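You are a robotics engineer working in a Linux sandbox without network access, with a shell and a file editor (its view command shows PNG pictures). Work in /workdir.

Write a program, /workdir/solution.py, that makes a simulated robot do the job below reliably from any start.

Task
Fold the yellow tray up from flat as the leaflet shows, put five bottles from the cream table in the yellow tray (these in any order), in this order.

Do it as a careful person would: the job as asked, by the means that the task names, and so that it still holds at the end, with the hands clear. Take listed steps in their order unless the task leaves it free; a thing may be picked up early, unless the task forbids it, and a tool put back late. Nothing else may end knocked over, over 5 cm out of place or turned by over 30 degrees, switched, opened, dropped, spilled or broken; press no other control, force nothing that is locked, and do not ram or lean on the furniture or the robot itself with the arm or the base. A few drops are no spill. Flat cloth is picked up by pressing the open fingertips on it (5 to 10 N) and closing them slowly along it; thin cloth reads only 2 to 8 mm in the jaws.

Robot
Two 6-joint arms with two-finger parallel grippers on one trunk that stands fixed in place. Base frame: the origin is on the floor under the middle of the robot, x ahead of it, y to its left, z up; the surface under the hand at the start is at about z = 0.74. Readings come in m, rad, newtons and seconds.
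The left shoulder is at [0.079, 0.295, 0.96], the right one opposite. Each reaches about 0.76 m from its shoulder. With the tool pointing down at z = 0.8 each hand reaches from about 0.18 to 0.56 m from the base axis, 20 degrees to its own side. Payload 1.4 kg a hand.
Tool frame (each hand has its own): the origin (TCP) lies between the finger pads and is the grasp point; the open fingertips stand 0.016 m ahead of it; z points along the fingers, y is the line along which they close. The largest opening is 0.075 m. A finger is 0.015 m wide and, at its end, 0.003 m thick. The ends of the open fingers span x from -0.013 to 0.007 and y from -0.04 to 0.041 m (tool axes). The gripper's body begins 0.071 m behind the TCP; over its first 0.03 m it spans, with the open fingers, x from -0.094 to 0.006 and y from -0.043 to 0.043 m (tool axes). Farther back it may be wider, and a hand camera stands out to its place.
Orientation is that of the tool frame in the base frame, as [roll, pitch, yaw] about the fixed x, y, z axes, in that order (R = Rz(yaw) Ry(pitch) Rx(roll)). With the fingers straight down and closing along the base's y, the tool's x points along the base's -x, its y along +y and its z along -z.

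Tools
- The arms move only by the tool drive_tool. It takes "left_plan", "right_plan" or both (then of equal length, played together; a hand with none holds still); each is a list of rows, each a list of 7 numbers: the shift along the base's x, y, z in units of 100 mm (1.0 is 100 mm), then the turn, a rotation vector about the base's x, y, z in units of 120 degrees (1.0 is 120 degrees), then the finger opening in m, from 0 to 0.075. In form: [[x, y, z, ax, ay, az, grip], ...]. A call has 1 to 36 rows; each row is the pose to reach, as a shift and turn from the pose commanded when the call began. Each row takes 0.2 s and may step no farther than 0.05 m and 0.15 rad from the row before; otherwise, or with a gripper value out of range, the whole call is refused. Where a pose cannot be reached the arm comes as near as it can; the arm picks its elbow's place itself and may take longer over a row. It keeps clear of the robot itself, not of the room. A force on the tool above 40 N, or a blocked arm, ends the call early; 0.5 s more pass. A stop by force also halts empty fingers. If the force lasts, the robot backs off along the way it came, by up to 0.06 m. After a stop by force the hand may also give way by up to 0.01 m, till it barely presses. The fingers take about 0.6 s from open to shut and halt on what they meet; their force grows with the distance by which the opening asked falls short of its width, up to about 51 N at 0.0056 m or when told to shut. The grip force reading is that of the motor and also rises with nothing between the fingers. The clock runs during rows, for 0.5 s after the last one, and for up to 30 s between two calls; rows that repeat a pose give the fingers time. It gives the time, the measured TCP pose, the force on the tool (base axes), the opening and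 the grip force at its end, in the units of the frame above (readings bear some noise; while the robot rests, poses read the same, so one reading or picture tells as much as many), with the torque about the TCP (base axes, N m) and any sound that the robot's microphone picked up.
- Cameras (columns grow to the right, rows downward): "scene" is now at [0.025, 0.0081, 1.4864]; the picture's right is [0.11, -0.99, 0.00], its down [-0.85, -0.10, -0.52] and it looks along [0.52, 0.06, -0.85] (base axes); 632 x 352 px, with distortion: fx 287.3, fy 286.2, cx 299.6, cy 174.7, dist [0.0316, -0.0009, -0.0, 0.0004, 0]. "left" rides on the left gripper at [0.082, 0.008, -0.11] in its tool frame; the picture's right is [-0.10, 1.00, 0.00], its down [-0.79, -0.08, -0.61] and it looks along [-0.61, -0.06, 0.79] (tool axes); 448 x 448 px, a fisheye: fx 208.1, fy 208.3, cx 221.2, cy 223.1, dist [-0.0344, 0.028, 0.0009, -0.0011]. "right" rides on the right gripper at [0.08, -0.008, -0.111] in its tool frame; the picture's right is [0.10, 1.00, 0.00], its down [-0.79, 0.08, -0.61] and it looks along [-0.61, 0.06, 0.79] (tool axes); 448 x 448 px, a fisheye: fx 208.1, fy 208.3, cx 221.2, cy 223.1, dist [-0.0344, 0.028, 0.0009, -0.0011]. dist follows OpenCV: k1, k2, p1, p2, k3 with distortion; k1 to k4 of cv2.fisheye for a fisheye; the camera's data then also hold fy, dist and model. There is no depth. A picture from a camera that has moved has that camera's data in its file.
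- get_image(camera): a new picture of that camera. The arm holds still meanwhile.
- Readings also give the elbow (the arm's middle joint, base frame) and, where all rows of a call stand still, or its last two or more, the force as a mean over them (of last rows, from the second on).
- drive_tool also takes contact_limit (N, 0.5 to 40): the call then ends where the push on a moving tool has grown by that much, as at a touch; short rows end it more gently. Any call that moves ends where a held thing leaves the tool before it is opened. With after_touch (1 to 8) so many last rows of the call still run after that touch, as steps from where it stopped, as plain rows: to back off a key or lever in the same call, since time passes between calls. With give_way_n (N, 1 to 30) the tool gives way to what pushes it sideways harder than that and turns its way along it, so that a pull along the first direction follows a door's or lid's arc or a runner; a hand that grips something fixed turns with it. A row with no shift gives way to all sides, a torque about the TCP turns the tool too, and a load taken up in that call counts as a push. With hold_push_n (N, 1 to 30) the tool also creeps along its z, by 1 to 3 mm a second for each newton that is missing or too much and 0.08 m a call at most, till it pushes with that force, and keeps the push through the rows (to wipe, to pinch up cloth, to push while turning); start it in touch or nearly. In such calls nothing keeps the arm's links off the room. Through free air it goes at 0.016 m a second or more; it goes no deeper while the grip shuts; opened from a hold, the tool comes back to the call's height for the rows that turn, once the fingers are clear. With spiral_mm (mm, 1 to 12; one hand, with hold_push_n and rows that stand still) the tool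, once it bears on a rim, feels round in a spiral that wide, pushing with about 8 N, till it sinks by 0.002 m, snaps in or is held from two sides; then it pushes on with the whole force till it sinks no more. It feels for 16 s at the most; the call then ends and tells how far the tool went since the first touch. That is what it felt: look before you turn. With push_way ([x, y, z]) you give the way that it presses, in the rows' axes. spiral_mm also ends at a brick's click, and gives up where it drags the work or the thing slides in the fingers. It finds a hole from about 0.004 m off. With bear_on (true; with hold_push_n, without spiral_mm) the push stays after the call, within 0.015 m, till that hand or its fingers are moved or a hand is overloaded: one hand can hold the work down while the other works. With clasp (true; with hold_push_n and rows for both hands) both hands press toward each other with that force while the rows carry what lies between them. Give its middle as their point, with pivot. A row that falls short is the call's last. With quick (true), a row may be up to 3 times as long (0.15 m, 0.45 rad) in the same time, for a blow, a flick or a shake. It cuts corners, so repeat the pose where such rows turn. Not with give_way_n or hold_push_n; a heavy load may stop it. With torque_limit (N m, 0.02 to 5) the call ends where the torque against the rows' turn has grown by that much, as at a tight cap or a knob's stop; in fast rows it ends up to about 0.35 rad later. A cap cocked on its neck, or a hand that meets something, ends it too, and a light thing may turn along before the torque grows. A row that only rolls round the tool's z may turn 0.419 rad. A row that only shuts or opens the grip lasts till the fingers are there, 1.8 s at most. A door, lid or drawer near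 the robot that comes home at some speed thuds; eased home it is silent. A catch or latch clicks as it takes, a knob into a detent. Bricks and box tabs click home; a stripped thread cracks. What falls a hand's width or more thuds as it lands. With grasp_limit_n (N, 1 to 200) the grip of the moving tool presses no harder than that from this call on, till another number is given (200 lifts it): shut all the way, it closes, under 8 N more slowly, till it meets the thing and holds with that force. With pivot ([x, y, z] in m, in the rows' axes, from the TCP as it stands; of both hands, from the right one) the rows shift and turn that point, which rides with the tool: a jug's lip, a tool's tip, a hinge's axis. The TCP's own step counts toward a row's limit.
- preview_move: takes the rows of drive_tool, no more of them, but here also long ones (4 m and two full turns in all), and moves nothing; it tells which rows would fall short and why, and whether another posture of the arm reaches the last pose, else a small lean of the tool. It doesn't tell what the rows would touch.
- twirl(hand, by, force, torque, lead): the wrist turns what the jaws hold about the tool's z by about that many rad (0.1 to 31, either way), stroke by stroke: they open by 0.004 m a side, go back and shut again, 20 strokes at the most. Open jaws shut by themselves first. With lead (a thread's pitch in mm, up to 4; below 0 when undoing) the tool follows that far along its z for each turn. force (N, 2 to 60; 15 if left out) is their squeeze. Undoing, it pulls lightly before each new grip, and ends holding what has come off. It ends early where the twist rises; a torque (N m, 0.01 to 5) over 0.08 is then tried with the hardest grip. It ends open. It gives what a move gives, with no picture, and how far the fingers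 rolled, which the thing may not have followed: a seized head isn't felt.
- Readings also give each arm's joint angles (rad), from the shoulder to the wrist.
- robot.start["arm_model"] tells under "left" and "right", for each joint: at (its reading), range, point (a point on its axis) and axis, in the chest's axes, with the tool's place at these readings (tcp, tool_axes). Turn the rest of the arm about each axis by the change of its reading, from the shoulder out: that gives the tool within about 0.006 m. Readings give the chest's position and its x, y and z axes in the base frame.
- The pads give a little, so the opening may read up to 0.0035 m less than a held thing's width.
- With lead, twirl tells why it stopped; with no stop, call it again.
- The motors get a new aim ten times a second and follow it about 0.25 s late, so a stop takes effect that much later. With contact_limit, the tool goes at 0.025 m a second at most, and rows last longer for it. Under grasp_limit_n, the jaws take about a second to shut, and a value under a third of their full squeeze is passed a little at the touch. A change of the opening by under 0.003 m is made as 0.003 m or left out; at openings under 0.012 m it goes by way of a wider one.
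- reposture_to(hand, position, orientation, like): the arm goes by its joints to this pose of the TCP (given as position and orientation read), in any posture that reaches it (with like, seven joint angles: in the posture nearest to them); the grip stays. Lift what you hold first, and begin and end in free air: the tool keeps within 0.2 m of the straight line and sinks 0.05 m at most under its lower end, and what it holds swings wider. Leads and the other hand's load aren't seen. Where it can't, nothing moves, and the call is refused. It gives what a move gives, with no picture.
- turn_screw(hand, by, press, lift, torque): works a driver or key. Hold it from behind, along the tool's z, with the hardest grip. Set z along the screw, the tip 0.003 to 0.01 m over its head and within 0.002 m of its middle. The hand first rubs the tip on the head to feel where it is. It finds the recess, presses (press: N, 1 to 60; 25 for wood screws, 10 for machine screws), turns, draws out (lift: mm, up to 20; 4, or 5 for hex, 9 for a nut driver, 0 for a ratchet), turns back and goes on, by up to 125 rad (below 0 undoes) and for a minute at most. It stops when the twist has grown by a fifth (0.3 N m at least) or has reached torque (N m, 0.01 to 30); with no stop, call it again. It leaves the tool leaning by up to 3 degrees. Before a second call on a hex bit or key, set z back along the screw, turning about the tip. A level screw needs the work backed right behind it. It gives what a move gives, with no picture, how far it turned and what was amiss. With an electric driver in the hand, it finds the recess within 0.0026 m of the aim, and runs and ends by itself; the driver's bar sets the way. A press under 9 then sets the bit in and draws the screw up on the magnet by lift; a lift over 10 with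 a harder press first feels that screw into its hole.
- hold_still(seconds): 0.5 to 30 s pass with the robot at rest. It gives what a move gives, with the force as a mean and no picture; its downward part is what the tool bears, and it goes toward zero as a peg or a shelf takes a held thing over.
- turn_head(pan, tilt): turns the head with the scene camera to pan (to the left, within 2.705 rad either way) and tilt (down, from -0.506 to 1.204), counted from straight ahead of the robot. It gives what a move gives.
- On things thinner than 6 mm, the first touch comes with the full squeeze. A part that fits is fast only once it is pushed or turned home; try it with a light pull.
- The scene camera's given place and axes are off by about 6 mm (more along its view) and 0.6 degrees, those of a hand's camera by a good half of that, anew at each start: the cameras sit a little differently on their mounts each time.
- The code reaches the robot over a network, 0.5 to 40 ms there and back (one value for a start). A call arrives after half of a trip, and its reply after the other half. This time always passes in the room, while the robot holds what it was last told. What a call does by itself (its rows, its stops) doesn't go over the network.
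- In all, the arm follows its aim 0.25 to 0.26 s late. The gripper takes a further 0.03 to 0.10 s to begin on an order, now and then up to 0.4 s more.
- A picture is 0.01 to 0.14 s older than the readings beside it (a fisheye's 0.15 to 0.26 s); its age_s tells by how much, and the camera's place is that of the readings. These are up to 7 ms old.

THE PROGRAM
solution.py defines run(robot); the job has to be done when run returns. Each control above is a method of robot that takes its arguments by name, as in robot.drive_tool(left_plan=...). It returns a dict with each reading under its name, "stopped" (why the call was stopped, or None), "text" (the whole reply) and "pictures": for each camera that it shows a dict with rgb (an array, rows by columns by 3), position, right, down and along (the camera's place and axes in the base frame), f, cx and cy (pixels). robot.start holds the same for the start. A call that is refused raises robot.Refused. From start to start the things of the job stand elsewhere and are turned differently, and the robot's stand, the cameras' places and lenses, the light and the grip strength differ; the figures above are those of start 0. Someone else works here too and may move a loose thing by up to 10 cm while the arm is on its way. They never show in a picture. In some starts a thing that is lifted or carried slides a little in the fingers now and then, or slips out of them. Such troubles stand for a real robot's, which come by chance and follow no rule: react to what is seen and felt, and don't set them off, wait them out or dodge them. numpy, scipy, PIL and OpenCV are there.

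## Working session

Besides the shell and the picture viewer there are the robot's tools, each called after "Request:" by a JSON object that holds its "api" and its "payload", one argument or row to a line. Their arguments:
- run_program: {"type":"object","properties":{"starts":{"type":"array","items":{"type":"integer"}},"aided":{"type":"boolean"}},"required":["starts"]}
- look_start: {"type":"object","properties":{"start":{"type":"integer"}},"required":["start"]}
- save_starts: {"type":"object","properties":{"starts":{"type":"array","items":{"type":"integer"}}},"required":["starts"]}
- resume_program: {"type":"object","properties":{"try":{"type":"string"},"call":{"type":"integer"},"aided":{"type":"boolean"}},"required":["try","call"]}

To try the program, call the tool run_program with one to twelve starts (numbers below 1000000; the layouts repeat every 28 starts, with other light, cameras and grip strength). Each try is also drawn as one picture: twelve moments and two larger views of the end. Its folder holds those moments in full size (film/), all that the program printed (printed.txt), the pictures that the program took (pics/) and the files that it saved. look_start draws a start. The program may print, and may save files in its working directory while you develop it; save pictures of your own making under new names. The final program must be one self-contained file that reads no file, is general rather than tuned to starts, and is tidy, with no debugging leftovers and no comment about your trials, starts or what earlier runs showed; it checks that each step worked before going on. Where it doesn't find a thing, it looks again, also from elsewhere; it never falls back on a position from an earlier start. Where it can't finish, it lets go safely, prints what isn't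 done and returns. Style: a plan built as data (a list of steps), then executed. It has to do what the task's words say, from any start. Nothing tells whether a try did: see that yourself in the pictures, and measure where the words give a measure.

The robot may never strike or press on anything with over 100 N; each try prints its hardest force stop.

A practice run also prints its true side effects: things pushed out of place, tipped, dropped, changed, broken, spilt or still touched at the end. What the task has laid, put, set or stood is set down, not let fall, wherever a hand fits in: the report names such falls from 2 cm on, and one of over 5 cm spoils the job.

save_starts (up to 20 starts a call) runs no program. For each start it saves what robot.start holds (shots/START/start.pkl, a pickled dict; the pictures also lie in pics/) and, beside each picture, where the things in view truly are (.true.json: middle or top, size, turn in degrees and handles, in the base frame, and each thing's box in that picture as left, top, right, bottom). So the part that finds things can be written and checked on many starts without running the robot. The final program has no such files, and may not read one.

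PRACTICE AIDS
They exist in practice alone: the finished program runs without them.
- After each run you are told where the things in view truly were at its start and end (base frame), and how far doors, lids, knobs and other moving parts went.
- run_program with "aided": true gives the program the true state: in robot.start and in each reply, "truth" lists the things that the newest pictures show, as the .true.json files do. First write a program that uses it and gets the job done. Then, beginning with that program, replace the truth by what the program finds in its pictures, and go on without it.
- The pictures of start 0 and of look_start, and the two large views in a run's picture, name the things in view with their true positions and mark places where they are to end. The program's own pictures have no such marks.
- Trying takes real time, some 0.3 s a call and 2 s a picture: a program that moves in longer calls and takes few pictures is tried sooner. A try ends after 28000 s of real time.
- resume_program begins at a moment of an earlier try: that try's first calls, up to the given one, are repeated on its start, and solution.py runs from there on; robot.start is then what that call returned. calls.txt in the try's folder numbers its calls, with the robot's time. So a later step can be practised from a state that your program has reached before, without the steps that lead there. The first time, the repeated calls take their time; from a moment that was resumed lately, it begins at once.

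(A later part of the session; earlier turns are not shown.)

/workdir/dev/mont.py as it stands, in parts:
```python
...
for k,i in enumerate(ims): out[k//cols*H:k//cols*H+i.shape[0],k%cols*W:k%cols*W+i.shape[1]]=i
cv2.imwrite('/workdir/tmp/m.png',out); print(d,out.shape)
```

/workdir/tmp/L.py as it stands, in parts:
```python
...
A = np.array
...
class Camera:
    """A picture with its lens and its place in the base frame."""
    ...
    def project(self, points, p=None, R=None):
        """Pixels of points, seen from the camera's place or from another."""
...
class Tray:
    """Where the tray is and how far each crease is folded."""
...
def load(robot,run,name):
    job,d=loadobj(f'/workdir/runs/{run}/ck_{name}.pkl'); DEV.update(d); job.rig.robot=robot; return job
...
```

```bash
cd /workdir; cat src/a_math.py src/b_kin.py src/c_cam.py
```

```text
"""Fold a roll-end card tray up from flat and stand five bottles in it."""
import itertools
import math
import re

import cv2
import numpy as np
from scipy.ndimage import map_coordinates
from scipy.optimize import least_squares
from scipy.spatial.transform import Rotation

A = np.array
X, Y, UP = np.eye(3)
DOWN = np.diag([-1., 1., -1.])
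SIDES = ('left', 'right')
OTHER = {'left': 'right', 'right': 'left'}


class Trouble(Exception):
    """A step did not go as planned."""


# ---------------------------------------------------------------- geometry

def unit(v):
    v = A(v, float)
    return v / np.linalg.norm(v, axis=-1, keepdims=True)


def turn(vector):
    return cv2.Rodrigues(A(vector, float))[0]


def about(axis, degrees):
    return turn(A(axis) * math.radians(degrees))


def rotvec(R):
    return Rotation.from_matrix(R).as_rotvec()


def square(M):
    """The rotation nearest to M."""
    u, _, vt = np.linalg.svd(M)
    return u @ vt


def swing(start, degrees, toward=UP):
    """The direction start, swung toward another that is square to it."""
    return start * math.cos(math.radians(degrees)) + toward * math.sin(math.radians(degrees))


def aimed(azimuth, lean, roll=0):
    """Fingers down, leaning toward the azimuth, the camera on the low side unless rolled."""
    return about(UP, azimuth) @ about(Y, -lean) @ about(UP, roll) @ DOWN


def wrap(angle):
    return (angle + np.pi) % (2 * np.pi) - np.pi


def dot(a, b):
    return (a * b).sum(-1)


# ---------------------------------------------------------------- the arms' kinematics and bulk

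JOINTS = [0, 1, 3, 4, 5, 6]
# Spheres (x, y, z, radius) that cover a finger, y counted outward from its pad, and the rest of a hand.
FINGER = A([(x, y, z, r) for z, y, r, xs in (
    (14.5, .7, 1.5, (6, 0, -5)), (8, 1.5, 2.5, (5, -3, -11)), (0, 2.5, 3.5, (4, -7, -17)),
    (-14, 4.5, 6, (2, -13, -28)), (-32, 8, 9, (-1, -22, -42)), (-52, 14, 15, (-6, -30, -55, -80))) for x in xs]) / 1000
PALM = A([(x, y, -78, 20) for x in (-10, -45, -80) for y in (-28, 0, 28)]
         + [(-44, 0, z, 33) for z in (-110, -140, -170, -200)]
         + [(25, 0, -120, 14), (52, 0, -120, 14), (82, 0, -115, 26)]) / 1000
HAND = 2 * len(FINGER) + len(PALM)
RADII = np.r_[FINGER[:, 3], FINGER[:, 3], PALM[:, 3], .034, [.042] * 6]


class Chain:
    """Forward and inverse kinematics of one arm; all methods take stacks of poses too."""

    def __init__(self, model, origin, axes):
        self.at = A(model['at'])[JOINTS]
        self.range = A(model['range'])[JOINTS]
        self.points = origin + A(model['point'])[JOINTS] @ axes
        self.axes = unit(A(model['axis'])[JOINTS] @ axes)
        self.tcp = origin + A(model['tcp']) @ axes
        self.R = square((A(model['tool_axes']) @ axes).T)
        self.skew = A([np.cross(np.eye(3), axis) for axis in self.axes])
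        P = self.points
        wrist = P[5] + self.axes[5] * ((P[4] - P[5]) @ self.axes[5])
        self.wrist = self.R.T @ (wrist - self.tcp)
        self.links = [np.linalg.norm(a - b) for a, b in ((P[1], P[2]), (P[2], P[3]), (P[3], wrist))]
        self.shoulder = np.hypot(*(P[1] - P[0])[:2]), P[1][2]
        self.zero = self.angles(self.tcp, self.R)[0]
        slopes = wrap(self.angles(*self.fk(self.at + .01 * np.eye(6))[:2])[0] - self.zero) / .01
        self.to_joints = np.linalg.inv(np.round(slopes))

    def fk(self, q):
        """Tool place and axes, and each joint's point and axis."""
        q = A(q, float) - self.at
        R, t, points, axes = np.eye(3), np.zeros(3), [], []
        for i, K in enumerate(self.skew):
            points.append(R @ self.points[i] + t)
            axes.append(R @ self.axes[i])
            a = q[..., i, None, None]
            R = R @ (np.eye(3) + np.sin(a) * K + (1 - np.cos(a)) * (K @ K))
            t = points[-1] - R @ self.points[i]
        return (R @ self.tcp + t, R @ self.R,
                np.stack(np.broadcast_arrays(*points), -2), np.stack(np.broadcast_arrays(*axes), -2))

    def angles(self, p, R):
        """The posture as plain geometric angles, and how much reach is left."""
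        upper, fore, drop = self.links
        w = p + R @ self.wrist - self.points[0]
        heading = np.arctan2(w[..., 1], w[..., 0])
        out = np.stack([np.cos(heading), np.sin(heading), 0 * heading], -1)
        side, z = np.cross(UP, out), R[..., :, 2]
        pitch = np.arctan2(dot(z, out), -z[..., 2])
        r = dot(w, out) - drop * np.sin(pitch) - self.shoulder[0]
        h = w[..., 2] + self.points[0][2] + drop * np.cos(pitch) - self.shoulder[1]
        d = np.hypot(r, h)
        a = np.arccos(np.clip((upper ** 2 + d ** 2 - fore ** 2) / (2 * upper * d), -1, 1))
        b = np.arccos(np.clip((fore ** 2 + d ** 2 - upper ** 2) / (2 * fore * d), -1, 1))
        ahead = unit(np.cross(z, side))
        roll = np.arctan2(dot(R[..., :, 1], ahead), -dot(R[..., :, 0], ahead))
        rise = np.arctan2(h, r)
        return np.stack([heading, rise + a, rise - b, pitch, np.arcsin(np.clip(dot(z, side), -1, 1)), roll], -1), upper + fore - d

    def ik(self, p, R):
        """Joint angles, and the room left to the nearest limit (rad; below 0 is out of reach)."""
        angles, slack = self.angles(p, R)
        q = self.at + wrap(angles - self.zero) @ self.to_joints
        q[..., 5] = wrap(q[..., 5])
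        room = np.minimum(q - self.range[:, 0], self.range[:, 1] - q).min(-1)
        return q, np.minimum(room, 10 * slack)

    def spheres(self, q, grip):
        """Centres of the spheres (see RADII) that cover hand and forearm."""
        p, R, P, _ = self.fk(q)
        half = np.broadcast_to(A(grip, float) / 2, p.shape[:-1])[..., None, None]
        finger = FINGER[:, :3] + half * Y
        local = np.concatenate([finger, finger * [1, -1, 1], PALM[:, :3] + 0 * half], -2)
        hand = p[..., None, :] + local @ np.swapaxes(R, -1, -2)
        fore = P[..., 3:4, :] + (P[..., 2:3, :] - P[..., 3:4, :]) * np.linspace(0, 1, 6)[:, None]
        return np.concatenate([hand, P[..., 4:5, :], fore], -2)


def apart(a, b):
    """Least gap between two arms' spheres."""
    return (np.linalg.norm(a[..., :, None, :] - b[..., None, :, :], axis=-1) - RADII[:, None] - RADII).min((-1, -2))


# ---------------------------------------------------------------- cameras

class Camera:
    """A picture with its lens and its place in the base frame."""

    def __init__(self, picture):
        self.rgb = picture['rgb']
        self.p = A(picture['position'], float)
        self.R = square(A([picture['right'], picture['down'], picture['along']]).T)
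        self.f = A([picture['f'], picture.get('fy', picture['f'])])
        self.centre = A([picture['cx'], picture['cy']])
        self.dist = A(picture.get('dist', [0] * 5), float)
        self.fisheye = picture.get('model') == 'fisheye'

    def project(self, points, p=None, R=None):
        """Pixels of points, seen from the camera's place or from another."""
        v = (A(points, float) - (self.p if p is None else p)) @ (self.R if R is None else R)
        d = self.dist
        if self.fisheye:
            r = np.hypot(v[..., 0], v[..., 1]) + 1e-12
            angle = np.minimum(np.arctan2(r, v[..., 2]), 1.7)
            xy = v[..., :2] * (angle * np.polyval([*d[3::-1], 1], angle ** 2) / r)[..., None]
        else:
            x, y = np.moveaxis(np.clip(v[..., :2] / np.maximum(v[..., 2:], 1e-3), -3, 3), -1, 0)
            r = x * x + y * y
            k = 1 + r * (d[0] + r * (d[1] + r * d[4]))
            xy = np.stack([x * k + 2 * d[2] * x * y + d[3] * (r + 2 * x * x),
                           y * k + 2 * d[3] * x * y + d[2] * (r + 2 * y * y)], -1)
        return xy * self.f + self.centre

    def rays(self, pixels):
        xy = (A(pixels, float) - self.centre) / self.f
        if self.fisheye:
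            r = angle = np.hypot(xy[..., 0], xy[..., 1]) + 1e-12
            for _ in range(12):
                angle = r / np.polyval([*self.dist[3::-1], 1], angle ** 2)
            v = np.concatenate([xy * (np.sin(angle) / r)[..., None], np.cos(angle)[..., None]], -1)
        else:
            xy = cv2.undistortPoints(xy.reshape(-1, 1, 2), np.eye(3), self.dist).reshape(xy.shape)
            v = unit(np.concatenate([xy, np.ones_like(xy[..., :1])], -1))
        return v @ self.R.T

    def at_height(self, pixels, z):
        rays = self.rays(pixels)
        return self.p + rays * ((z - self.p[2]) / rays[..., 2])[..., None]


def sample(image, pixels, outside=0., order=1):
    return map_coordinates(image, [pixels[..., 1], pixels[..., 0]], order=order, cval=outside)


def fingertip_pixel(camera, guess):
    """The upper end of the dark finger near a pixel, or None."""
    x0, y0 = np.round(guess).astype(int) - 16
    zoom = 6
    patch = camera.rgb[y0:y0 + 40, x0:x0 + 33].max(2).astype(np.float32)
    patch = cv2.resize(patch, None, fx=zoom, fy=zoom, interpolation=cv2.INTER_CUBIC)
    dark, light = np.percentile(patch, [4, 70])
    count, labels, stats, _ = cv2.connectedComponentsWithStats((patch < dark + .45 * (light - dark)).astype(np.uint8))
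    if count < 2:
        return None
    ys, xs = np.nonzero(labels == 1 + np.argmax(stats[1:, 4]))
    end = ys < ys.min() + 2 * zoom
    if ys.min() == 0 or np.ptp(xs[end]) > 8 * zoom:
        return None
    return A([x0, y0]) + (A([xs[end].mean(), ys.min()]) + .5) / zoom - .5
```

```bash
cd /workdir; cat src/d_rig.py src/e_tray.py
```

```text
# ---------------------------------------------------------------- moving the soft arms

OPEN = .075
TIP = A([0, 0, .016])
STIFFNESS = A([80., 80, 80, 10, 10, 10])                # N m / rad
FRICTION = A([.005, .015, .008, .012, .010, .007])      # rad by which a joint trails its command
NO_FORCE = np.zeros(3)


class Way:
    """A waypoint: where a point of the tool is to be, and the force that it exerts there."""

    def __init__(self, p, R, grip=None, force=NO_FORCE, tool=TIP, rows=1):
        self.p, self.R, self.grip, self.force, self.tool, self.rows = A(p, float), R, grip, A(force, float), tool, rows

    def but(self, shift=0, **changes):
        return Way(**{**vars(self), 'p': self.p + shift, **changes})


def trace(start, ways, step=.03, turn_step=.1):
    """TCP places, axes, openings, forces and tool points along straight lines through the waypoints."""
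    rows = []
    tcp, R, grip, force = start.p - start.R @ start.tool, start.R, start.grip, start.force
    for way in ways:
        first, spin = tcp + R @ way.tool, rotvec(way.R @ R.T)
        last = grip if way.grip is None else way.grip
        count = max(way.rows, math.ceil(max(np.linalg.norm(way.p - first) / step, np.linalg.norm(spin) / turn_step) - .05))
        for f in np.arange(1, count + 1) / count:
            axes = turn(spin * f) @ R
            rows.append((first + (way.p - first) * f - axes @ way.tool, axes, grip + (last - grip) * f,
                         force + (way.force - force) * f, way.tool))
        tcp, R, grip, force, _ = rows[-1]
    return [A(column) for column in zip(*rows)]


class Arm:
    """One arm: its readings, its goal, and what the hand camera has taught about its errors."""

    def __init__(self, side, start):
        self.side, self.sign = side, 1 if side == 'left' else -1
        self.chain = Chain(start['arm_model'][side], A(start['chest position']), A(start['chest axes']))
        self.read = self.goal = self.order = self.chain.at
        self.grip = self.width = start[side + '_grip_width']
        self.force, self.heading = NO_FORCE, np.zeros(6)
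        self.offset, self.play, self.friction = np.zeros(6), np.full(6, .005), FRICTION
        self.mount_shift, self.mount_turn = np.zeros(3), np.zeros(3)

    def joints(self):
        return self.read + self.offset - self.play * self.heading

    def pose(self):
        return self.chain.fk(self.joints())[:2]

    def mounted(self, camera, shift=None, twist=None):
        """The hand camera's true place and axes in the tool frame."""
        shift, twist = (self.mount_shift, self.mount_turn) if shift is None else (shift, twist)
        return TIP + turn(twist) @ (camera.mount[0] + shift - TIP), turn(twist) @ camera.mount[1]

    def point(self, tool=TIP):
        p, R = self.pose()
        return p + R @ tool

    def aim(self, tool=TIP):
        """The waypoint last driven to."""
        p, R = self.chain.fk(self.goal)[:2]
        return Way(p + R @ tool, R, self.grip, self.force, tool)

    def levers(self, q, tool):
        p, R, points, axes = self.chain.fk(q)
        return np.cross(axes, (p + (R @ tool[..., None])[..., 0])[..., None, :] - points)

    def felt(self, tool=TIP):
        """The force that the tool exerts, from how far the joints stand off their commands."""
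        weight = 1 / (STIFFNESS * FRICTION)
        torque = STIFFNESS * (self.order - self.read - self.friction * self.heading)
        return np.linalg.lstsq(self.levers(self.joints(), tool) * weight[:, None], torque * weight, rcond=None)[0]

    def spheres(self):
        return self.chain.spheres(self.joints(), self.grip)


class Rig:
    """The robot's controls, with the joints' give, friction and offsets made up for."""

    def __init__(self, robot):
        self.robot = robot
        self.arms = {side: Arm(side, robot.start) for side in SIDES}
        self.reply, self.clicks = robot.start, 0

    def note(self, reply):
        if 'left_position' in reply:
            self.reply = reply
            for side, arm in self.arms.items():
                arm.read, arm.width = A(reply[side + '_joint angles'])[JOINTS], reply[side + '_grip_width']
        self.clicks += 'click' in reply['text']
        return reply

    def move(self, side, ways, step=.03, turn_step=.1, **options):
        arm = self.arms[side]
        p, R, grips, forces, tools = trace(arm.aim(), ways, step, turn_step)
        q, room = arm.chain.ik(p, R)
        if room.min() < -.05:
            raise Trouble(f'the {side} hand cannot reach that far')
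        self.drive(side, q, grips, (arm.levers(q, tools) @ forces[..., None])[..., 0], forces, **options)

    def drive(self, side, path, grips, torques, forces, **options):
        """Follow a path of joint angles."""
        arm = self.arms[side]
        rows, goal, heading, order = [], arm.goal, arm.heading, arm.order
        for q, grip, torque, force in zip(path, grips, torques, forces):
            heading = np.clip(heading + (q - goal) / .003, -1, 1)
            target = q - arm.offset + heading * (arm.friction + arm.play) + torque / STIFFNESS
            target = np.clip(target, arm.chain.range[:, 0] + .005, arm.chain.range[:, 1] - .005)
            (p0, p1), (R0, R1) = arm.chain.fk([order, target])[:2]
            count = math.ceil(max(np.linalg.norm(p1 - p0) / .045, np.linalg.norm(rotvec(R1 @ R0.T)) / .14, .1))
            rows += [(order + (target - order) * k / count, q, heading, grip, force) for k in range(1, count + 1)]
            goal, order = q, target
        for first in range(0, len(rows), 36):
            batch = rows[first:first + 36]
            p, R = arm.chain.fk([arm.order] + [row[0] for row in batch])[:2]
            plan = np.c_[(p[1:] - p[0]) * 10, rotvec(R[1:] @ R[0].T) / math.radians(120),
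                         np.clip([row[3] for row in batch], 0, OPEN)]
            reply = self.note(self.robot.drive_tool(**{side + '_plan': plan.tolist()}, **options))
            arm.order, arm.goal, arm.heading, arm.grip, arm.force = batch[-1]
            if reply['stopped'] or 'out of reach' in reply['text']:
                arm.order, arm.heading, arm.force = arm.read, np.zeros(6), NO_FORCE
                arm.goal = arm.joints()
                raise Trouble(f"the {side} arm was stopped: {reply['stopped'] or 'out of reach'}")

    def picture(self, name):
        camera = Camera(self.note(self.robot.get_image(camera=name))['pictures'][name])
        if name in SIDES:
            arm = self.arms[name]
            R = Rotation.from_euler('xyz', self.reply[name + '_orientation']).as_matrix()
            camera.mount = R.T @ (camera.p - self.reply[name + '_position']), R.T @ camera.R
            camera.read, camera.heading = arm.read, arm.heading
            (p, R), (place, axes) = arm.pose(), arm.mounted(camera)
            camera.p, camera.R = p + R @ place, R @ axes
        return camera


# ---------------------------------------------------------------- the tray's pattern
# Tray frame: origin under the floor's middle, x across (away from the robot), y along (to the left).

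CARD = .003
HALF_WIDTH, HALF_LENGTH = .069, .113        # the floor, to its creases
WALL, EAR_ROOT, EAR, OUTER, TOP, INNER = .0483, .110, .066, .0485, .0065, .047


def pattern():
    """Each panel's parent, hinge point, hinge axis and outline in the flat blank."""
    w, n, z = HALF_WIDTH, HALF_LENGTH, CARD / 2
    ridge, lip = n + OUTER, n + OUTER + TOP
    panels = {'floor': (None, None, None, A([(w, -n), (w, n), (-w, n), (-w, -n)]))}
    for s in (1, -1):
        outline = A([(w, -.1115), (w + WALL, -.1115), (w + WALL, .1115), (w, .1115)])
        panels['wall', s] = 'floor', A([s * w, 0, z]), -s * Y, outline * [s, 1]
        for e in (1, -1):
            outline = A([(.1155, .110), (.113, .150), (.0997, .176), (.0765, .176), (.0727, .172), (.0727, .110)])
            panels['ear', s, e] = ('wall', s), A([0, e * EAR_ROOT, z]), e * X, outline * [s, e]
    for e in (1, -1):
        for name, parent, y0, y1, x0, x1 in (('outer', 'floor', n, ridge, .0705, .0705),
                                             ('top', ('outer', e), ridge, lip, .067, .067),
                                             ('inner', ('top', e), lip, lip + INNER, .0667, .0638)):
            panels[name, e] = parent, A([0, e * y0, z]), e * X, A([(x0, y0), (x1, y1), (-x1, y1), (-x0, y0)]) * [1, e]
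    return panels


PANELS = pattern()
NAMES = list(PANELS)
HINGES = NAMES[1:]


def rim():
    """Points along the cut edges and the floor's creases: place, outward direction, panel, whether cut."""
    cut = {'wall': (1,), 'ear': (0, 1, 2, 4), 'outer': (0, 2), 'top': (), 'inner': (0, 1, 2)}
    bent = {'wall': (3,), 'ear': (5,), 'outer': (1, 3), 'top': (), 'inner': (3,)}
    rows = []
    for index, name in enumerate(NAMES[1:], 1):
        outline = PANELS[name][3]
        for edge in cut[name[0]] + bent[name[0]]:
            a, b = outline[edge], outline[(edge + 1) % len(outline)]
            out = unit([b[1] - a[1], a[0] - b[0]])
            out *= np.sign(out @ (a - outline.mean(0)))
            count = max(2, round(np.linalg.norm(b - a) / .006))
            for f in (np.arange(count) + .7) / (count + .4):
                p = a + (b - a) * f
                on_tab = name[0] == 'inner' and edge == 1 and .021 < abs(p[0]) < .052
                if not on_tab:
                    rows.append(([*p, 0], [*out, 0], index, edge in cut[name[0]]))
    return [A(column) for column in zip(*rows)]


RIM = rim()


def frames(angles):
    """Axes and origins of all panels at these hinge angles (degrees)."""
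    out = {'floor': (np.eye(3), np.zeros(3))}
    for name in HINGES:
        parent, point, axis, _ = PANELS[name]
        (R, t), bend = out[parent], about(axis, angles[name])
        out[name] = R @ bend, t + R @ (point - bend @ point)
    return A([R for R, _ in out.values()]), A([t for _, t in out.values()])


def cast(shape, eye, rays):
    """Distance along each ray to the first panel that it meets."""
    nearest = np.full(len(rays), np.inf)
    for name, R, t in zip(NAMES, *shape):
        o, d, outline = (eye - t) @ R, rays @ R, PANELS[name][3]
        reach = (CARD * (o[2] > CARD / 2) - o[2]) / np.where(abs(d[:, 2]) < 1e-9, 1e-9, d[:, 2])
        rel = (o[:2] + d[:, :2] * reach[:, None])[:, None] - outline
        edge = np.roll(outline, -1, 0) - outline
        turns = edge[:, 0] * rel[..., 1] - edge[:, 1] * rel[..., 0]
        hit = (reach > 0) & ((turns >= 0).all(1) | (turns <= 0).all(1))
        nearest[hit] = np.minimum(nearest, reach)[hit]
    return nearest


def rim_points(shape, eye):
    """Place, outward direction and panel normal of the rim points, on the faces turned to the eye."""
    points, out, panel, _ = RIM
    R, t = shape[0][panel], shape[1][panel]
    upper = dot(eye - t, R[:, :, 2]) > CARD / 2
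    return (R @ (points + np.outer(upper, CARD * UP))[..., None])[..., 0] + t, (R @ out[..., None])[..., 0], R[:, :, 2]


class Tray:
    """Where the tray is and how far each crease is folded."""

    def __init__(self, centre, yaw):
        self.centre, self.T = A(centre, float), about(UP, yaw)
        self.angles = dict.fromkeys(HINGES, 0.)

    def at(self, p):
        return self.centre + A(p, float) @ self.T.T

    def local(self, p):
        return (p - self.centre) @ self.T


# ---------------------------------------------------------------- seeing the tray

def yellowness(rgb):
    f = rgb.astype(np.float32)
    return cv2.GaussianBlur((f[..., 0] + f[..., 1]) / 2 - f[..., 2], (0, 0), .6)


def robot_mask(rgb):
    dark = (cv2.GaussianBlur(rgb.max(2), (0, 0), 1) < 70).astype(np.uint8)
    return cv2.dilate(cv2.morphologyEx(dark, cv2.MORPH_OPEN, np.ones((7, 7), np.uint8)), np.ones((7, 7), np.uint8))


def track(camera, tray, free=(), radii=(16, 10, 6, 4, 3)):
    """Fit the pattern's outline to a picture.

    Gives the camera's place and axes in the tray frame, the hinge angles with the
    free ones refined, and the number of edge points that agree."""
    yellow, hidden = yellowness(camera.rgb), robot_mask(camera.rgb)
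    p0, R0, x = tray.local(camera.p), tray.T.T @ camera.R, np.zeros(6 + len(free))

    def state(x):
        bends = {name: tray.angles[name] + math.degrees(d) for name, d in zip(free, x[6:])}
        return p0 + x[:3], turn(x[3:6]) @ R0, {**tray.angles, **bends}

    for radius in radii:
        p, R, angles = state(x)
        shape = frames(angles)
        points, out, normal = rim_points(shape, p)
        pixels = camera.project(points, p, R)
        along = camera.project(points + np.cross(normal, out) * .001, p, R) - pixels
        outward = camera.project(points + out * .001, p, R) - pixels
        across = unit(along[:, ::-1] * [1, -1] + 1e-9)
        across *= np.sign(dot(across, outward))[:, None]
        seen = np.isinf(cast(shape, p, unit(points + out * .003 - p))) & (abs(dot(unit(points - p), normal)) > .2)
        steps = np.arange(-radius - 3, radius + 3.01, .5)
        line = pixels[:, None] + across[:, None] * steps[:, None]
        value, covered = sample(yellow, line), sample(hidden, line, 1, 0)
        drop, where, row = value[:, :-4] - value[:, 4:], steps[2:-2], np.arange(len(points))
        best = np.argmax((drop * (1 - .4 * abs(where) / radius))[:, 4:-4], 1) + 4
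        near = best[:, None] + np.arange(-3, 4)
        weight = np.maximum(drop[row[:, None], near] - .4 * drop[row, best][:, None], 0)
        edges = pixels + across * (dot(weight, where[near]) / (weight.sum(1) + 1e-6))[:, None]
        ok = (seen & (drop[row, best] > 15) & (covered[row, best + 2] == 0)
              & (value[row, np.minimum(best + 8, len(steps) - 1)] < .6 * value[row, best - 4]))
        trust = np.where(RIM[3], 1, .3)[ok]

        def misfit(x):
            p, R, angles = state(x)
            moved = rim_points(frames(angles), p)[0] if free else points
            return np.r_[dot(camera.project(moved[ok], p, R) - edges[ok], across[ok]) * trust,
                         x / A([.02] * 3 + [.07] * 3 + [.2] * len(free)) * radius / 6]

        fit = least_squares(misfit, x, loss='cauchy', f_scale=max(.5, radius / 5),
                            x_scale=[.01] * 3 + [.05] * (3 + len(free)), max_nfev=12)
        x = fit.x
    return (*state(x), int((abs(fit.fun[:ok.sum()]) < .7).sum()))


def calibrate(arm, tray, views):
    """Fit the arm's joint offsets and play, its camera's mount, and the tray's place to views of the blank."""
    tips = A([[.0083, y - .0007, .0119] for y in (-.0385, .0385)])
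    shifts = []
    for camera, _, _ in views:
        p, R = camera.mount
        pixels = [fingertip_pixel(camera, guess) for guess in camera.project(tips, p, R)]
        if all(pixel is not None for pixel in pixels):
            fit = least_squares(lambda x: (camera.project(tips, p + x, R) - pixels).ravel(), np.zeros(3))
            if abs(fit.fun).max() < 1:
                shifts.append(fit.x)
    shift, doubt = (np.median(shifts, 0), .0002) if shifts else (np.zeros(3), .003)

    def misfit(x):
        T, errors = turn(x[20] * UP) @ tray.T, []
        for camera, p_seen, R_seen in views:
            p, R = arm.chain.fk(camera.read + x[:6] - x[6:12] * camera.heading)[:2]
            place, axes = arm.mounted(camera, x[12:15], x[15:18])
            errors += [(p + R @ place - tray.centre - [*x[18:20], 0] - T @ p_seen) / .0015,
                       rotvec(R @ axes @ (T @ R_seen).T) / .006]
        return np.r_[np.concatenate(errors), x[:6] / [.015, .015, .02, .04, .04, .04], (x[6:12] - .005) / .004,
                     (x[12:15] - shift) / doubt, x[15:18] / .004, x[18:] / [.006, .006, .015]]

    x = least_squares(misfit, np.r_[arm.offset, arm.play, shift, np.zeros(6)], loss='soft_l1', x_scale=.01).x
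    arm.goal = arm.goal + x[:6] - arm.offset
    arm.offset, arm.play, arm.mount_shift, arm.mount_turn = x[:6], np.maximum(x[6:12], 0), x[12:15], x[15:18]
    tray.centre, tray.T = tray.centre + [*x[18:20], 0], turn(x[20] * UP) @ tray.T
```

```bash
cd /workdir; cat dev/h.py dev/x0.py dev/tail.py; ls -t dev/x*.py | head -3
```

```text
# ===== dev harness
import pickle, io, contextlib, traceback, time
np.set_printoptions(precision=4, suppress=True, linewidth=200)
def mm(x): return np.round(A(x)*1000,1)
class _P(pickle.Pickler):
    def reducer_override(s,o):
        if not isinstance(o,type) and globals().get(type(o).__name__) is type(o) and type(o).__module__==__name__: return (dict,([('__cls__',type(o).__name__),*o.__dict__.items()],))
        return NotImplemented
def loadobj(f):
    memo={}
    def fix(o):
        if isinstance(o,dict):
            if id(o) in memo: return memo[id(o)]
            d={k:fix(v) for k,v in o.items()}
            if '__cls__' in d: C=globals()[d.pop('__cls__')]; x=C.__new__(C); x.__dict__.update(d); d=x
            memo[id(o)]=d; return d
        if isinstance(o,list): return [fix(v) for v in o]
        if isinstance(o,tuple): return tuple(fix(v) for v in o)
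        return o
    raw=pickle.load(open(f,'rb')); return fix(raw)
def dumpobj(o,f):
    with open(f,'wb') as h: _P(h).dump(o)
TN={('wall',1):'front wall',('wall',-1):'back wall'}
for _e,_s in((1,'right'),(-1,'left')): TN.update({('ear',1,_e):_s+' front ear',('ear',-1,_e):_s+' back ear',('outer',_e):_s+' outer wall',('top',_e):_s+' wall top',('inner',_e):_s+' inner wall'})
DEV=dict(calls=0,truth={},bottles=[],pics=0,quiet=False)
class Spy:
    def __init__(s,r): s.r=r; s.start=r.start; s.take(r.start)
    def take(s,r):
        for t in r.get('truth',[]):
            if t['name']!='bottle': DEV['truth'][t['name'].replace('yellow tray','').strip()]=t
        if 'truth' in r: DEV['bottles']=[t for t in r['truth'] if t['name']=='bottle']
    def __getattr__(s,n):
        f=getattr(s.r,n)
        if not callable(f) or n=='Refused': return f
        def g(**k):
            r=f(**k); DEV['calls']+=1; s.take(r); DEV['time']=r.get('time',DEV.get('time'))
            extra=[l for l in r['text'].split('\n') if not l.startswith(('left_','right_','chest','head','time','left joints','right joints','stops so far'))]
            if extra and n!='get_image': print('   note:',DEV['calls'],[e[:260] for e in extra])
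            return r
        return g
def truth(): return {k:DEV['truth'][v]['now'] if v in DEV['truth'] else 0. for k,v in TN.items()}
def truetray():
    t=DEV['truth']['']; return Tray([*t['centre'][:2],.74],t['yaw']%180-90)
def tang(): return ' '.join(k[0][0]+''.join('+' if v>0 else '-' for v in k[1:])+'=%.0f'%v for k,v in truth().items() if abs(v)>.7)
def save(name,job):
    r=job.rig.robot; job.rig.robot=None; dumpobj((job,dict(DEV)),f'ck_{name}.pkl'); job.rig.robot=r; print('CHECKPOINT',name,'call',DEV['calls'])
def load(robot,run,name):
    job,d=loadobj(f'/workdir/runs/{run}/ck_{name}.pkl'); DEV.update(d); job.rig.robot=robot; return job
def keep(job,cam,name):
    cv2.imwrite(f'x_{name}.png',cam.rgb[:,:,::-1]); dumpobj(dict(cam=cam,tray=job.tray,truth=truth(),all=DEV['truth'],bottles=DEV['bottles'],arms=job.rig.arms),f'x_{name}.pkl')
class Job: pass
HOME={'left':[.3,.36,.92],'right':[.3,-.3,.92]}
def prologue(robot):
    j=Job(); j.rig=g=Rig(robot)
    for h in SIDES: g.move(h,[Way(HOME[h],DOWN,OPEN)])
    g.picture('scene'); j.tray=t=truetray()
    for h,sg in (('left',1),('right',-1)):
        views=[]
        for x,y,z,az,l in [(0,.05,.11,-60,15),(-.06,.09,.08,-10,25),(.05,.03,.09,-90,28),(-.04,.02,.06,-70,10),(0,.1,.11,-40,30),(.03,.04,.06,-80,20)]:
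            g.move(h,[Way(t.at([x,sg*y,z]),t.T@aimed(az*sg,l))]); v=g.picture(h); p,R,_,n=track(v,t,radii=(24,16,10,6,4,3)); views.append((v,p,R)); print(n,end=' ')
        a=g.arms[h]; calibrate(a,t,views); print(h,mm(a.offset),mm(a.play),mm(a.mount_shift),mm(t.centre-truetray().centre))
        g.move(h,[Way(t.at([0,sg*.08,.14]),t.T@aimed(-60*sg,20)),Way(HOME[h],DOWN)])
    return j
def look(j,h,tool,name=None,free=()):
    """true place of the tool point in the tray frame; the tray is moved so that the arm agrees"""
    a=j.rig.arms[h]; t=j.tray; v=j.rig.picture(h); t.angles=truth()
    if name: keep(j,v,name)
    p,R,an,n=track(v,t,free); pl,ax=a.mounted(v); tip=p+R@ax.T@(tool-pl)
    t.T=turn(rotvec(v.R@R.T)*UP); t.centre=a.point(tool)-t.T@tip; j.n=n
    return tip
def gap(j): return round(float(apart(*[a.spheres() for a in j.rig.arms.values()]))*1000)
def say(j,h,tag,tool=TIP):
    a=j.rig.arms[h]; print(tag,mm(j.tray.local(a.point(tool))),np.round(a.felt(tool)@j.tray.T,1),'gap',gap(j),tang())
def padpt(R,d,g): return A([.0073 if R[2,0]<0 else -.006,-np.sign(R[:,1]@d)*g/2,.016])
CORNERS=A([[x,y,.016] for x in(.0073,-.006) for y in(.0014,-.0014)])
def corner(R,d): return CORNERS[np.argmax(CORNERS@(R.T@d))]
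def hold(j,h,x,y,R,F=15):
    t=j.tray; R=t.T@R; pt=corner(R,-UP); w=Way(t.at([x,y,.003]),R,0,tool=pt)
    j.rig.move(h,[w.but(UP*.1),w.but(UP*.015)]); j.rig.move(h,[w,w.but(force=-F*UP,rows=3)],step=.005); say(j,h,'hold',pt)
def unhold(j,h):
    w=j.rig.arms[h].aim(); j.rig.move(h,[w.but(force=NO_FORCE,rows=3),w.but(UP*.02,force=NO_FORCE,rows=2),w.but(UP*.12,force=NO_FORCE)])
def seat(j,h,E,d0,R,g,pt,Fd=1.):
    """land outside the edge point E and slide up to it"""
    t=j.tray; a=j.rig.arms[h]; p=E+d0*.005; w=Way(t.at(p),R,g,tool=pt)
    j.rig.move(h,[w.but(UP*.06),w.but(UP*.008)],step=.02)
    for i in range(6):
        tip=look(j,h,pt); print('  land',mm(tip),np.round(a.felt(pt)@t.T,1),j.n,gap(j))
        if tip[2]<.0005: break
        e=d0*((p-tip)@d0)
        e[2]=-min(tip[2]+.001,.005) if tip[2]<.004 or abs(e@d0)<.003 else .004-tip[2]
        j.rig.move(h,[a.aim(pt).but(t.T@e,rows=2)],step=.004)
    w=a.aim(pt).but(-t.T@d0*((tip-E)@d0)); n=1.5
    for i in range(6):
        j.rig.move(h,[w.but(force=-t.T@d0*n-UP*Fd,rows=4)])
        tip=look(j,h,pt); print('  push',n,mm(tip),np.round(a.felt(pt)@t.T,1))
        if (tip-E)@d0<.0008 and n>2: break
        n+=1.2
def arc(j,h,d0,L,pt,N,groups,k=.15):
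    t=j.tray; a=j.rig.arms[h]; d0=t.T@d0; H=a.point(pt)-d0*L; R=a.aim().R
    for grp in groups:
        j.rig.move(h,[Way(H+swing(d0,th)*L,R,None,-swing(d0,th)*N+swing(d0,th+90)*k*math.radians(min(th,.45*th+5.5))/L,pt) for th in grp],step=.006); th=grp[-1]; x=a.point(pt)-H; r=np.hypot(x@d0,x[2])
        print('  ',th,'r %.1f th %.1f'%(r*1000,math.degrees(math.atan2(x[2],x@d0))),np.round(a.felt(pt)@t.T,1),tang())
        if r<L-.012: break
def bend(th): return math.radians(min(th,.45*th+5.5))
def flick(j,h,E,d0,L,R,N=2.5,top=45,k=.07):
    t=j.tray; a=j.rig.arms[h]; pt=padpt(R,-t.T@d0,OPEN)
    seat(j,h,E,d0,R,OPEN,pt); d=t.T@d0; H=a.point(pt)-d*L
    ws=[Way(H+swing(d,th)*L,R,None,-swing(d,th)*N+swing(d,th+90)*k*bend(th)/L,pt) for th in np.arange(0,top+1,top/6)]
    j.rig.move(h,ws,step=.02); say(j,h,'flick',pt); w=ws[-1].but(force=NO_FORCE)
    j.rig.move(h,[w.but(UP*.005+d*.005,rows=2),w.but(UP*.01+d*.035)]); say(j,h,'  after',pt)
def sweep(j,h,groups,tag='',step=.006):
    a=j.rig.arms[h]; t=j.tray
    for name,ws in groups:
        j.rig.move(h,ws,step=step); w=ws[-1]; print(' ',tag,name,'lag',mm((a.point(w.tool)-w.p)@t.T),np.round(a.felt(w.tool)@t.T,1),np.round(w.force@t.T,1),gap(j),tang())
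def align(a,b):
    c=np.cross(a,b); return turn(unit(c+1e-12)*math.atan2(np.linalg.norm(c),a@b))
def wall_by_ear(j,h,s,e,tout,lean=22,top=80,k=.4):
    t=j.tray; a=j.rig.arms[h]; d=e*Y
    R=t.T@about(X,-e*8)@aimed(0,tout)
    j.rig.move(h,[Way(t.at([s*.088,e*.17,.1]),R,OPEN)])
    flick(j,h,A([s*.088,e*.176,0]),d,EAR,R)
    R=t.T@about(X,-e*lean)@aimed(0,tout); g=.05; pt=padpt(R,-t.T@d,g); th0=truth()['ear',s,e]; H=A([s*.092,e*EAR_ROOT,.0015]); psi=90-lean
    m0=min(.012,EAR*math.sin(math.radians(th0))-.001)
    def wp(th): return Way(t.at(H+swing(d,th)*EAR-swing(d,psi)*np.interp(th,[th0,psi],[m0,.022])+swing(d,psi-90)*.0015),R,g,tool=pt)
    w=wp(th0); j.rig.move(h,[w.but(t.T@d*.012+UP*.015)]); print('  tip',mm(look(j,h,pt,f'scoop{s}')),j.n); w=wp(th0)
    sweep(j,h,[('pre',[w.but(t.T@d*.008)]),('up',[wp(th) for th in np.linspace(th0,psi,6)])])
    w=wp(psi); tool=pt*[1,0,1]; w=Way(w.p-t.T@swing(d,psi-90)*.0015,R,.0005,tool=tool,rows=5); j.rig.move(h,[w,w.but(rows=3)]); say(j,h,'pinch',tool); print('   w',a.width,j.rig.reply[h+'_gripper_force'])
    p0=t.local(a.point(tool)); HW=A([s*HALF_WIDTH,p0[1],.0015]); n0=swing(d,psi+90)
    def sp(th):
        Q=about(-s*Y,th); r=Q@(p0-HW); M=k*bend(th)+.05
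        return Way(t.at(HW+r),t.T@align(n0,Q@n0)@t.T.T@R,None,t.T@np.cross(-s*Y,r)*M/(r@r),tool)
    sweep(j,h,[(th,[sp(th-10),sp(th)]) for th in range(20,top+1,20)],'swing'); look(j,h,tool,f'swing{s}')
    back=[sp(th).but(force=sp(th).force*f) for th,f in((top-15,.7),(top-30,.35),(top-42,0))]
    sweep(j,h,[('back',back)]); w=back[-1].but(grip=.04,rows=3); j.rig.move(h,[w,w.but(-w.R[:,2]*.06)]); say(j,h,'released'); look(j,h,tool,f'rel{s}')
def overfold(j,h,s,y,tout,top=160,k=.4,m=.010):
    t=j.tray; a=j.rig.arms[h]; R=t.T@aimed(0,tout); d=s*X; H=A([s*HALF_WIDTH,y,.0015]); th0=truth()['wall',s]
    pt=A([.0073 if s>0 else -.006,0,.016]); psi=90+tout if s>0 else 133-tout
    def wp(th,load=1):
        p=H+swing(d,th)*WALL-m*swing(d,max(psi,th))-swing(d,th+90)*.0015; r=WALL-m*(th>psi)
        M=k*min(math.radians(th-th0),bend(th))*load
        return Way(t.at(p),R,0,t.T@swing(d,th+90)*M/r,pt)
    w=wp(th0); j.rig.move(h,[a.aim().but(UP*.02,grip=0),w.but(t.T@d*.015+UP*.06),w.but(t.T@d*.015+UP*.01)]); print('  tip',mm(look(j,h,pt,f'over{s}')),j.n); w=wp(th0)
    sweep(j,h,[('pre',[w.but(t.T@d*.006),w])]+[(th,[wp(th-10),wp(th)]) for th in range(60,top+1,20)],'over'); look(j,h,pt,f'flat{s}')
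    sweep(j,h,[('back',[wp(top-x,max(0,1-x/75)) for x in range(15,91,15)]+[wp(top-90,0).but(t.T@d*.01+UP*.04)])]); look(j,h,pt,f'up{s}')
_run=run
def run(robot):
    f=io.StringIO(); t0=time.process_time()
    with contextlib.redirect_stdout(f):
        try: _run(Spy(robot))
        except Exception: print(traceback.format_exc()[-1100:])
        print('cpu %.0f s'%(time.process_time()-t0))
    open('out.txt','w').write(f.getvalue())
dev/x1.py
dev/x0.py
dev/x2.py
```

```bash
cd /workdir; cat dev/x1.py; echo ----; cat dev/x2.py; echo ----; ls runs | tail -5; cat runs/035_start19/out.txt | cut -c1-200; ls runs/035_start19 runs/035_start19/film
```

```text
def run(robot):
    j=load(robot,'032_start19','cal'); t=j.tray
    hold(j,'right',0,-.045,aimed(80,38,-80),20); j.rig.picture('scene'); save('hold',j)
    wall_by_ear(j,'left',1,1,20); save('ear1',j)
    overfold(j,'left',1,.045,20); save('wall1',j)
----
def run(robot):
    j=load(robot,'032_start19','seat'); t=j.tray; h='left'; a=j.rig.arms[h]
    R=a.aim().R; pt=padpt(R,t.T@X,OPEN); w=a.aim(pt); d=t.T@X
    def rep(tag):
        tip=look(j,h,pt); th=truth()['wall',-1]; print(tag,mm(tip),'wall %.1f'%th,'rel %.1f'%((tip[2]-.0483*math.sin(math.radians(th)))*1000),np.round(a.felt(pt)@t.T,1)); return tip
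    for N in (6,):
        for z in np.arange(0,.02,.0012):
            j.rig.move(h,[w.but(UP*z,force=d*N,rows=2)]); tip=rep('z %.1f'%(z*1000))
            if tip[0]>-.112: break
            if tip[2]>.001: j.rig.note(robot.hold_still(seconds=3)); rep('   wait')
----
031_start19
032_start19
033_start19
034_start19
035_start19
hold [ -4.5 -47.6  -1.4] [ -0.1  -0.6 -18.5] gap 344 
CHECKPOINT hold call 32
  land [ 93.2 178.6   5.6] [-0.3  0.2  1. ] 87 150
  land [ 94.3 181.7  -1.2] [ 0.4  0.3 -0.7] 87 151
  push 1.5 [ 95.2 177.1   0.4] [ 0.1 -1.4 -0.4]
  push 2.7 [ 95.6 176.8  -0.5] [ 0.1 -2.5 -0.7]
  push 3.9000000000000004 [ 95.4 177.   -0.6] [ 0.4 -3.6 -1.4]
  push 5.1000000000000005 [ 95.6 177.   -0.7] [ 0.5 -4.8 -1.6]
  push 6.300000000000001 [ 95.6 176.8  -0.3] [ 0.6 -6.  -2.2]
  push 7.500000000000001 [ 95.8 176.9  -0.6] [ 0.6 -7.  -2.3]
flick [ 95.  159.2  42.8] [-0.9 -2.2  1.1] gap 127 e++=47
  after [ 94.7 194.2  55.4] [-0.  -0.2  0.4] gap 164 e++=19
  tip [ 89.7 179.3  27.6] 96
   pre lag [-2.2  2.  -1.6] [ 0.3 -0.4 -0.5] [0. 0. 0.] 193 e++=19
   up lag [-2.5  2.8 -1.3] [-0.2 -0.2  1.4] [0. 0. 0.] 146 e++=68
pinch [ 94.1 127.2  45.3] [ 0.2 -0.6 -1.4] gap 185 e++=68 o-=1
   w 0.002 58.1
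  swing 20 lag [ 8.6  4.  -6.3] [-5.7  1.6  3.4] [-3.   0.   0.5] 186 w+=3 e++=68 o-=1
  swing 40 lag [11.2  8.  -5.5] [-7.1  0.9  2.7] [-4.2 -0.  -0.7] 183 w+=6 e++=70 o-=1
  swing 60 lag [19.7  7.   2.2] [-8.1  0.6 -0.4] [-4.7 -0.  -2.8] 176 w+=10 e++=72 o-=1
  swing 80 lag [29.3  3.3 14.3] [-6.5 -0.1 -6.7] [-4.3 -0.  -5.2] 164 w+=14 e++=76 o-=1
   back lag [17.5  7.9 -0.5] [-2.7 -0.3  1.1] [0. 0. 0.] 189 w+=8 e++=68 o-=1
released [ 49.7 149.3 105.3] [-0.2  0.   0.3] gap 193 w+=1 e++=39 o-=1
CHECKPOINT ear1 call 64
  tip [134.3  44.9   0.8] 91
  over pre lag [10.5 -0.9  6. ] [-1.3 -0.2 -0.2] [0. 0. 0.] 76 w+=1 e++=39 o-=1
  over 60 lag [-25.    4.9  -2.3] [-0.3 -0.6 -0.4] [-4.1  0.   2.3] 76 w+=1 e++=39 o-=1
  over 80 lag [-38.4   9.   -9.6] [-0.8 -0.4  0.3] [-5.9  0.   1. ] 76 w+=1 e++=39 o-=1
  over 100 lag [-54.2  15.2 -16.6] [-0.7 -0.2  0.7] [-7.2  0.  -1.3] 75 w+=1 e++=39 o-=1
  over 120 lag [-78.1  27.9 -24.6] [-0.9 -0.2  1.5] [-9.4 -0.  -5.4] 80 w+=1 e++=39 o-=1
  over 140 lag [-80.4  35.5 -26.7] [-0.4 -0.4 -2.1] [-8.  -0.  -9.6] 84 w+=1 e++=39 o-=1
  over 160 lag [-71.6  34.  -14.8] [  1.   -0.2 -14.4] [ -4.8  -0.  -13.3] 83 w+=1 e++=39 o-=1
   back lag [-4.  -0.3 -3.6] [0.2 0.4 1.5] [0. 0. 0.] 91 w+=1 e++=39 o-=1
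CHECKPOINT wall1 call 76
cpu 2 s
runs/035_start19:
calls.txt
ck_ear1.pkl
ck_hold.pkl
ck_wall1.pkl
film
film.png
out.txt
pics
printed.txt
solution.py
x_flat1.pkl
x_flat1.png
x_over1.pkl
x_over1.png
x_rel1.pkl
x_rel1.png
x_scoop1.pkl
x_scoop1.png
x_swing1.pkl
x_swing1.png
x_up1.pkl
x_up1.png

runs/035_start19/film:
00_0s.png
01_13s.png
02_19s.png
03_33s.png
04_47s.png
05_49s.png
06_60s.png
07_66s.png
08_77s.png
09_89s.png
10_94s.png
11_100s.png
```

View /workdir/start0/pics/000_scene.png

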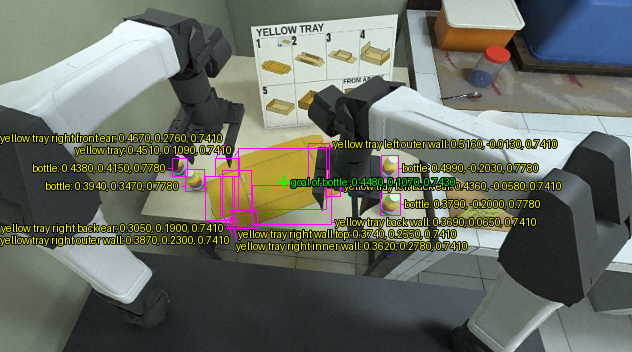

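```bash
cd /workdir; cat > dev/tops.py <<'E'
import sys,pickle,json,glob
exec(open('/workdir/tmp/L.py').read())
def lay(n):
    st=pickle.load(open(f'/workdir/shots/{n}/start.pkl','rb'))
    th={}
    for f in glob.glob(f'/workdir/shots/{n}/pics/*.true.json'):
        d=json.load(open(f)); d=d if isinstance(d,list) else d['things']
        for t in d: th[(t['name'],tuple(np.round(t['centre'],2)) if t['name']=='bottle' else 0)]=t
    t=th['yellow tray',0]; tray=Tray([*t['centre'][:2],.74],t['yaw']%180-90)
    return st,tray,A([t['centre'] for k,t in th.items() if k[0]=='bottle']),th
if __name__=='__main__':
    ims=[]
    for n in map(int,sys.argv[1:]):
        st,tray,b,th=lay(n); cam=Camera(st['pictures']['scene'])
        s=.003; xs=np.arange(.95,.1,-s); ys=np.arange(.75,-.5,-s)
        P=np.stack([*np.meshgrid(xs,ys,indexing='ij'),np.full((len(xs),len(ys)),.74)],-1); px=cam.project(P).astype(np.float32)
        im=cv2.remap(cam.rgb,px[...,0],px[...,1],cv2.INTER_LINEAR)[:,:,::-1].copy()
        f=lambda p:(int((.75-p[1])/s),int((.95-p[0])/s))
        for p in b: cv2.circle(im,f(p),6,(0,0,255),1)
        for y in(.3,-.3): cv2.circle(im,f([.06,y]),int(.5/s),(255,0,0),1)
        cv2.putText(im,str(n),(5,20),0,.7,(0,255,0),2); ims.append(im)
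    while len(ims)%3: ims.append(ims[0]*0)
    cv2.imwrite('/workdir/tmp/m.png',np.vstack([np.hstack(ims[i:i+3]) for i in range(0,len(ims),3)]))
E
ls shots/0 shots/0/pics; head -c 600 shots/0/pics/*scene.true.json; python3 dev/tops.py 0 6 16 19 20 23 25 26 27 8 3 12
```

```text
shots/0:
pics
start.pkl

shots/0/pics:
000_left.json
000_left.png
000_left.true.json
000_right.json
000_right.png
000_right.true.json
000_scene.json
000_scene.png
000_scene.true.json
{"time_s": 0.0, "things": [{"name": "yellow tray", "centre": [0.451, 0.109, 0.741], "size": [0.226, 0.138, 0.003], "yaw": 118.0, "tilt": 0, "foot_top_z": [0.74, 0.743], "box": [238, 148, 326, 209]}, {"name": "bottle", "centre": [0.394, 0.347, 0.778], "size": [0.038, 0.038, 0.076], "yaw": -95.0, "tilt": 0, "foot_top_z": [0.74, 0.816], "box": [185, 169, 204, 191]}, {"name": "yellow tray inside", "top": [0.448, 0.107, 0.743], "size": [0.182, 0.111], "yaw": 118.0}, {"name": "bottle", "centre": [0.499, -0.203, 0.778], "size": [0.038, 0.038, 0.076], "yaw": -56.0, "tilt": 0, "foot_top_z": [0.74, 0.81
```

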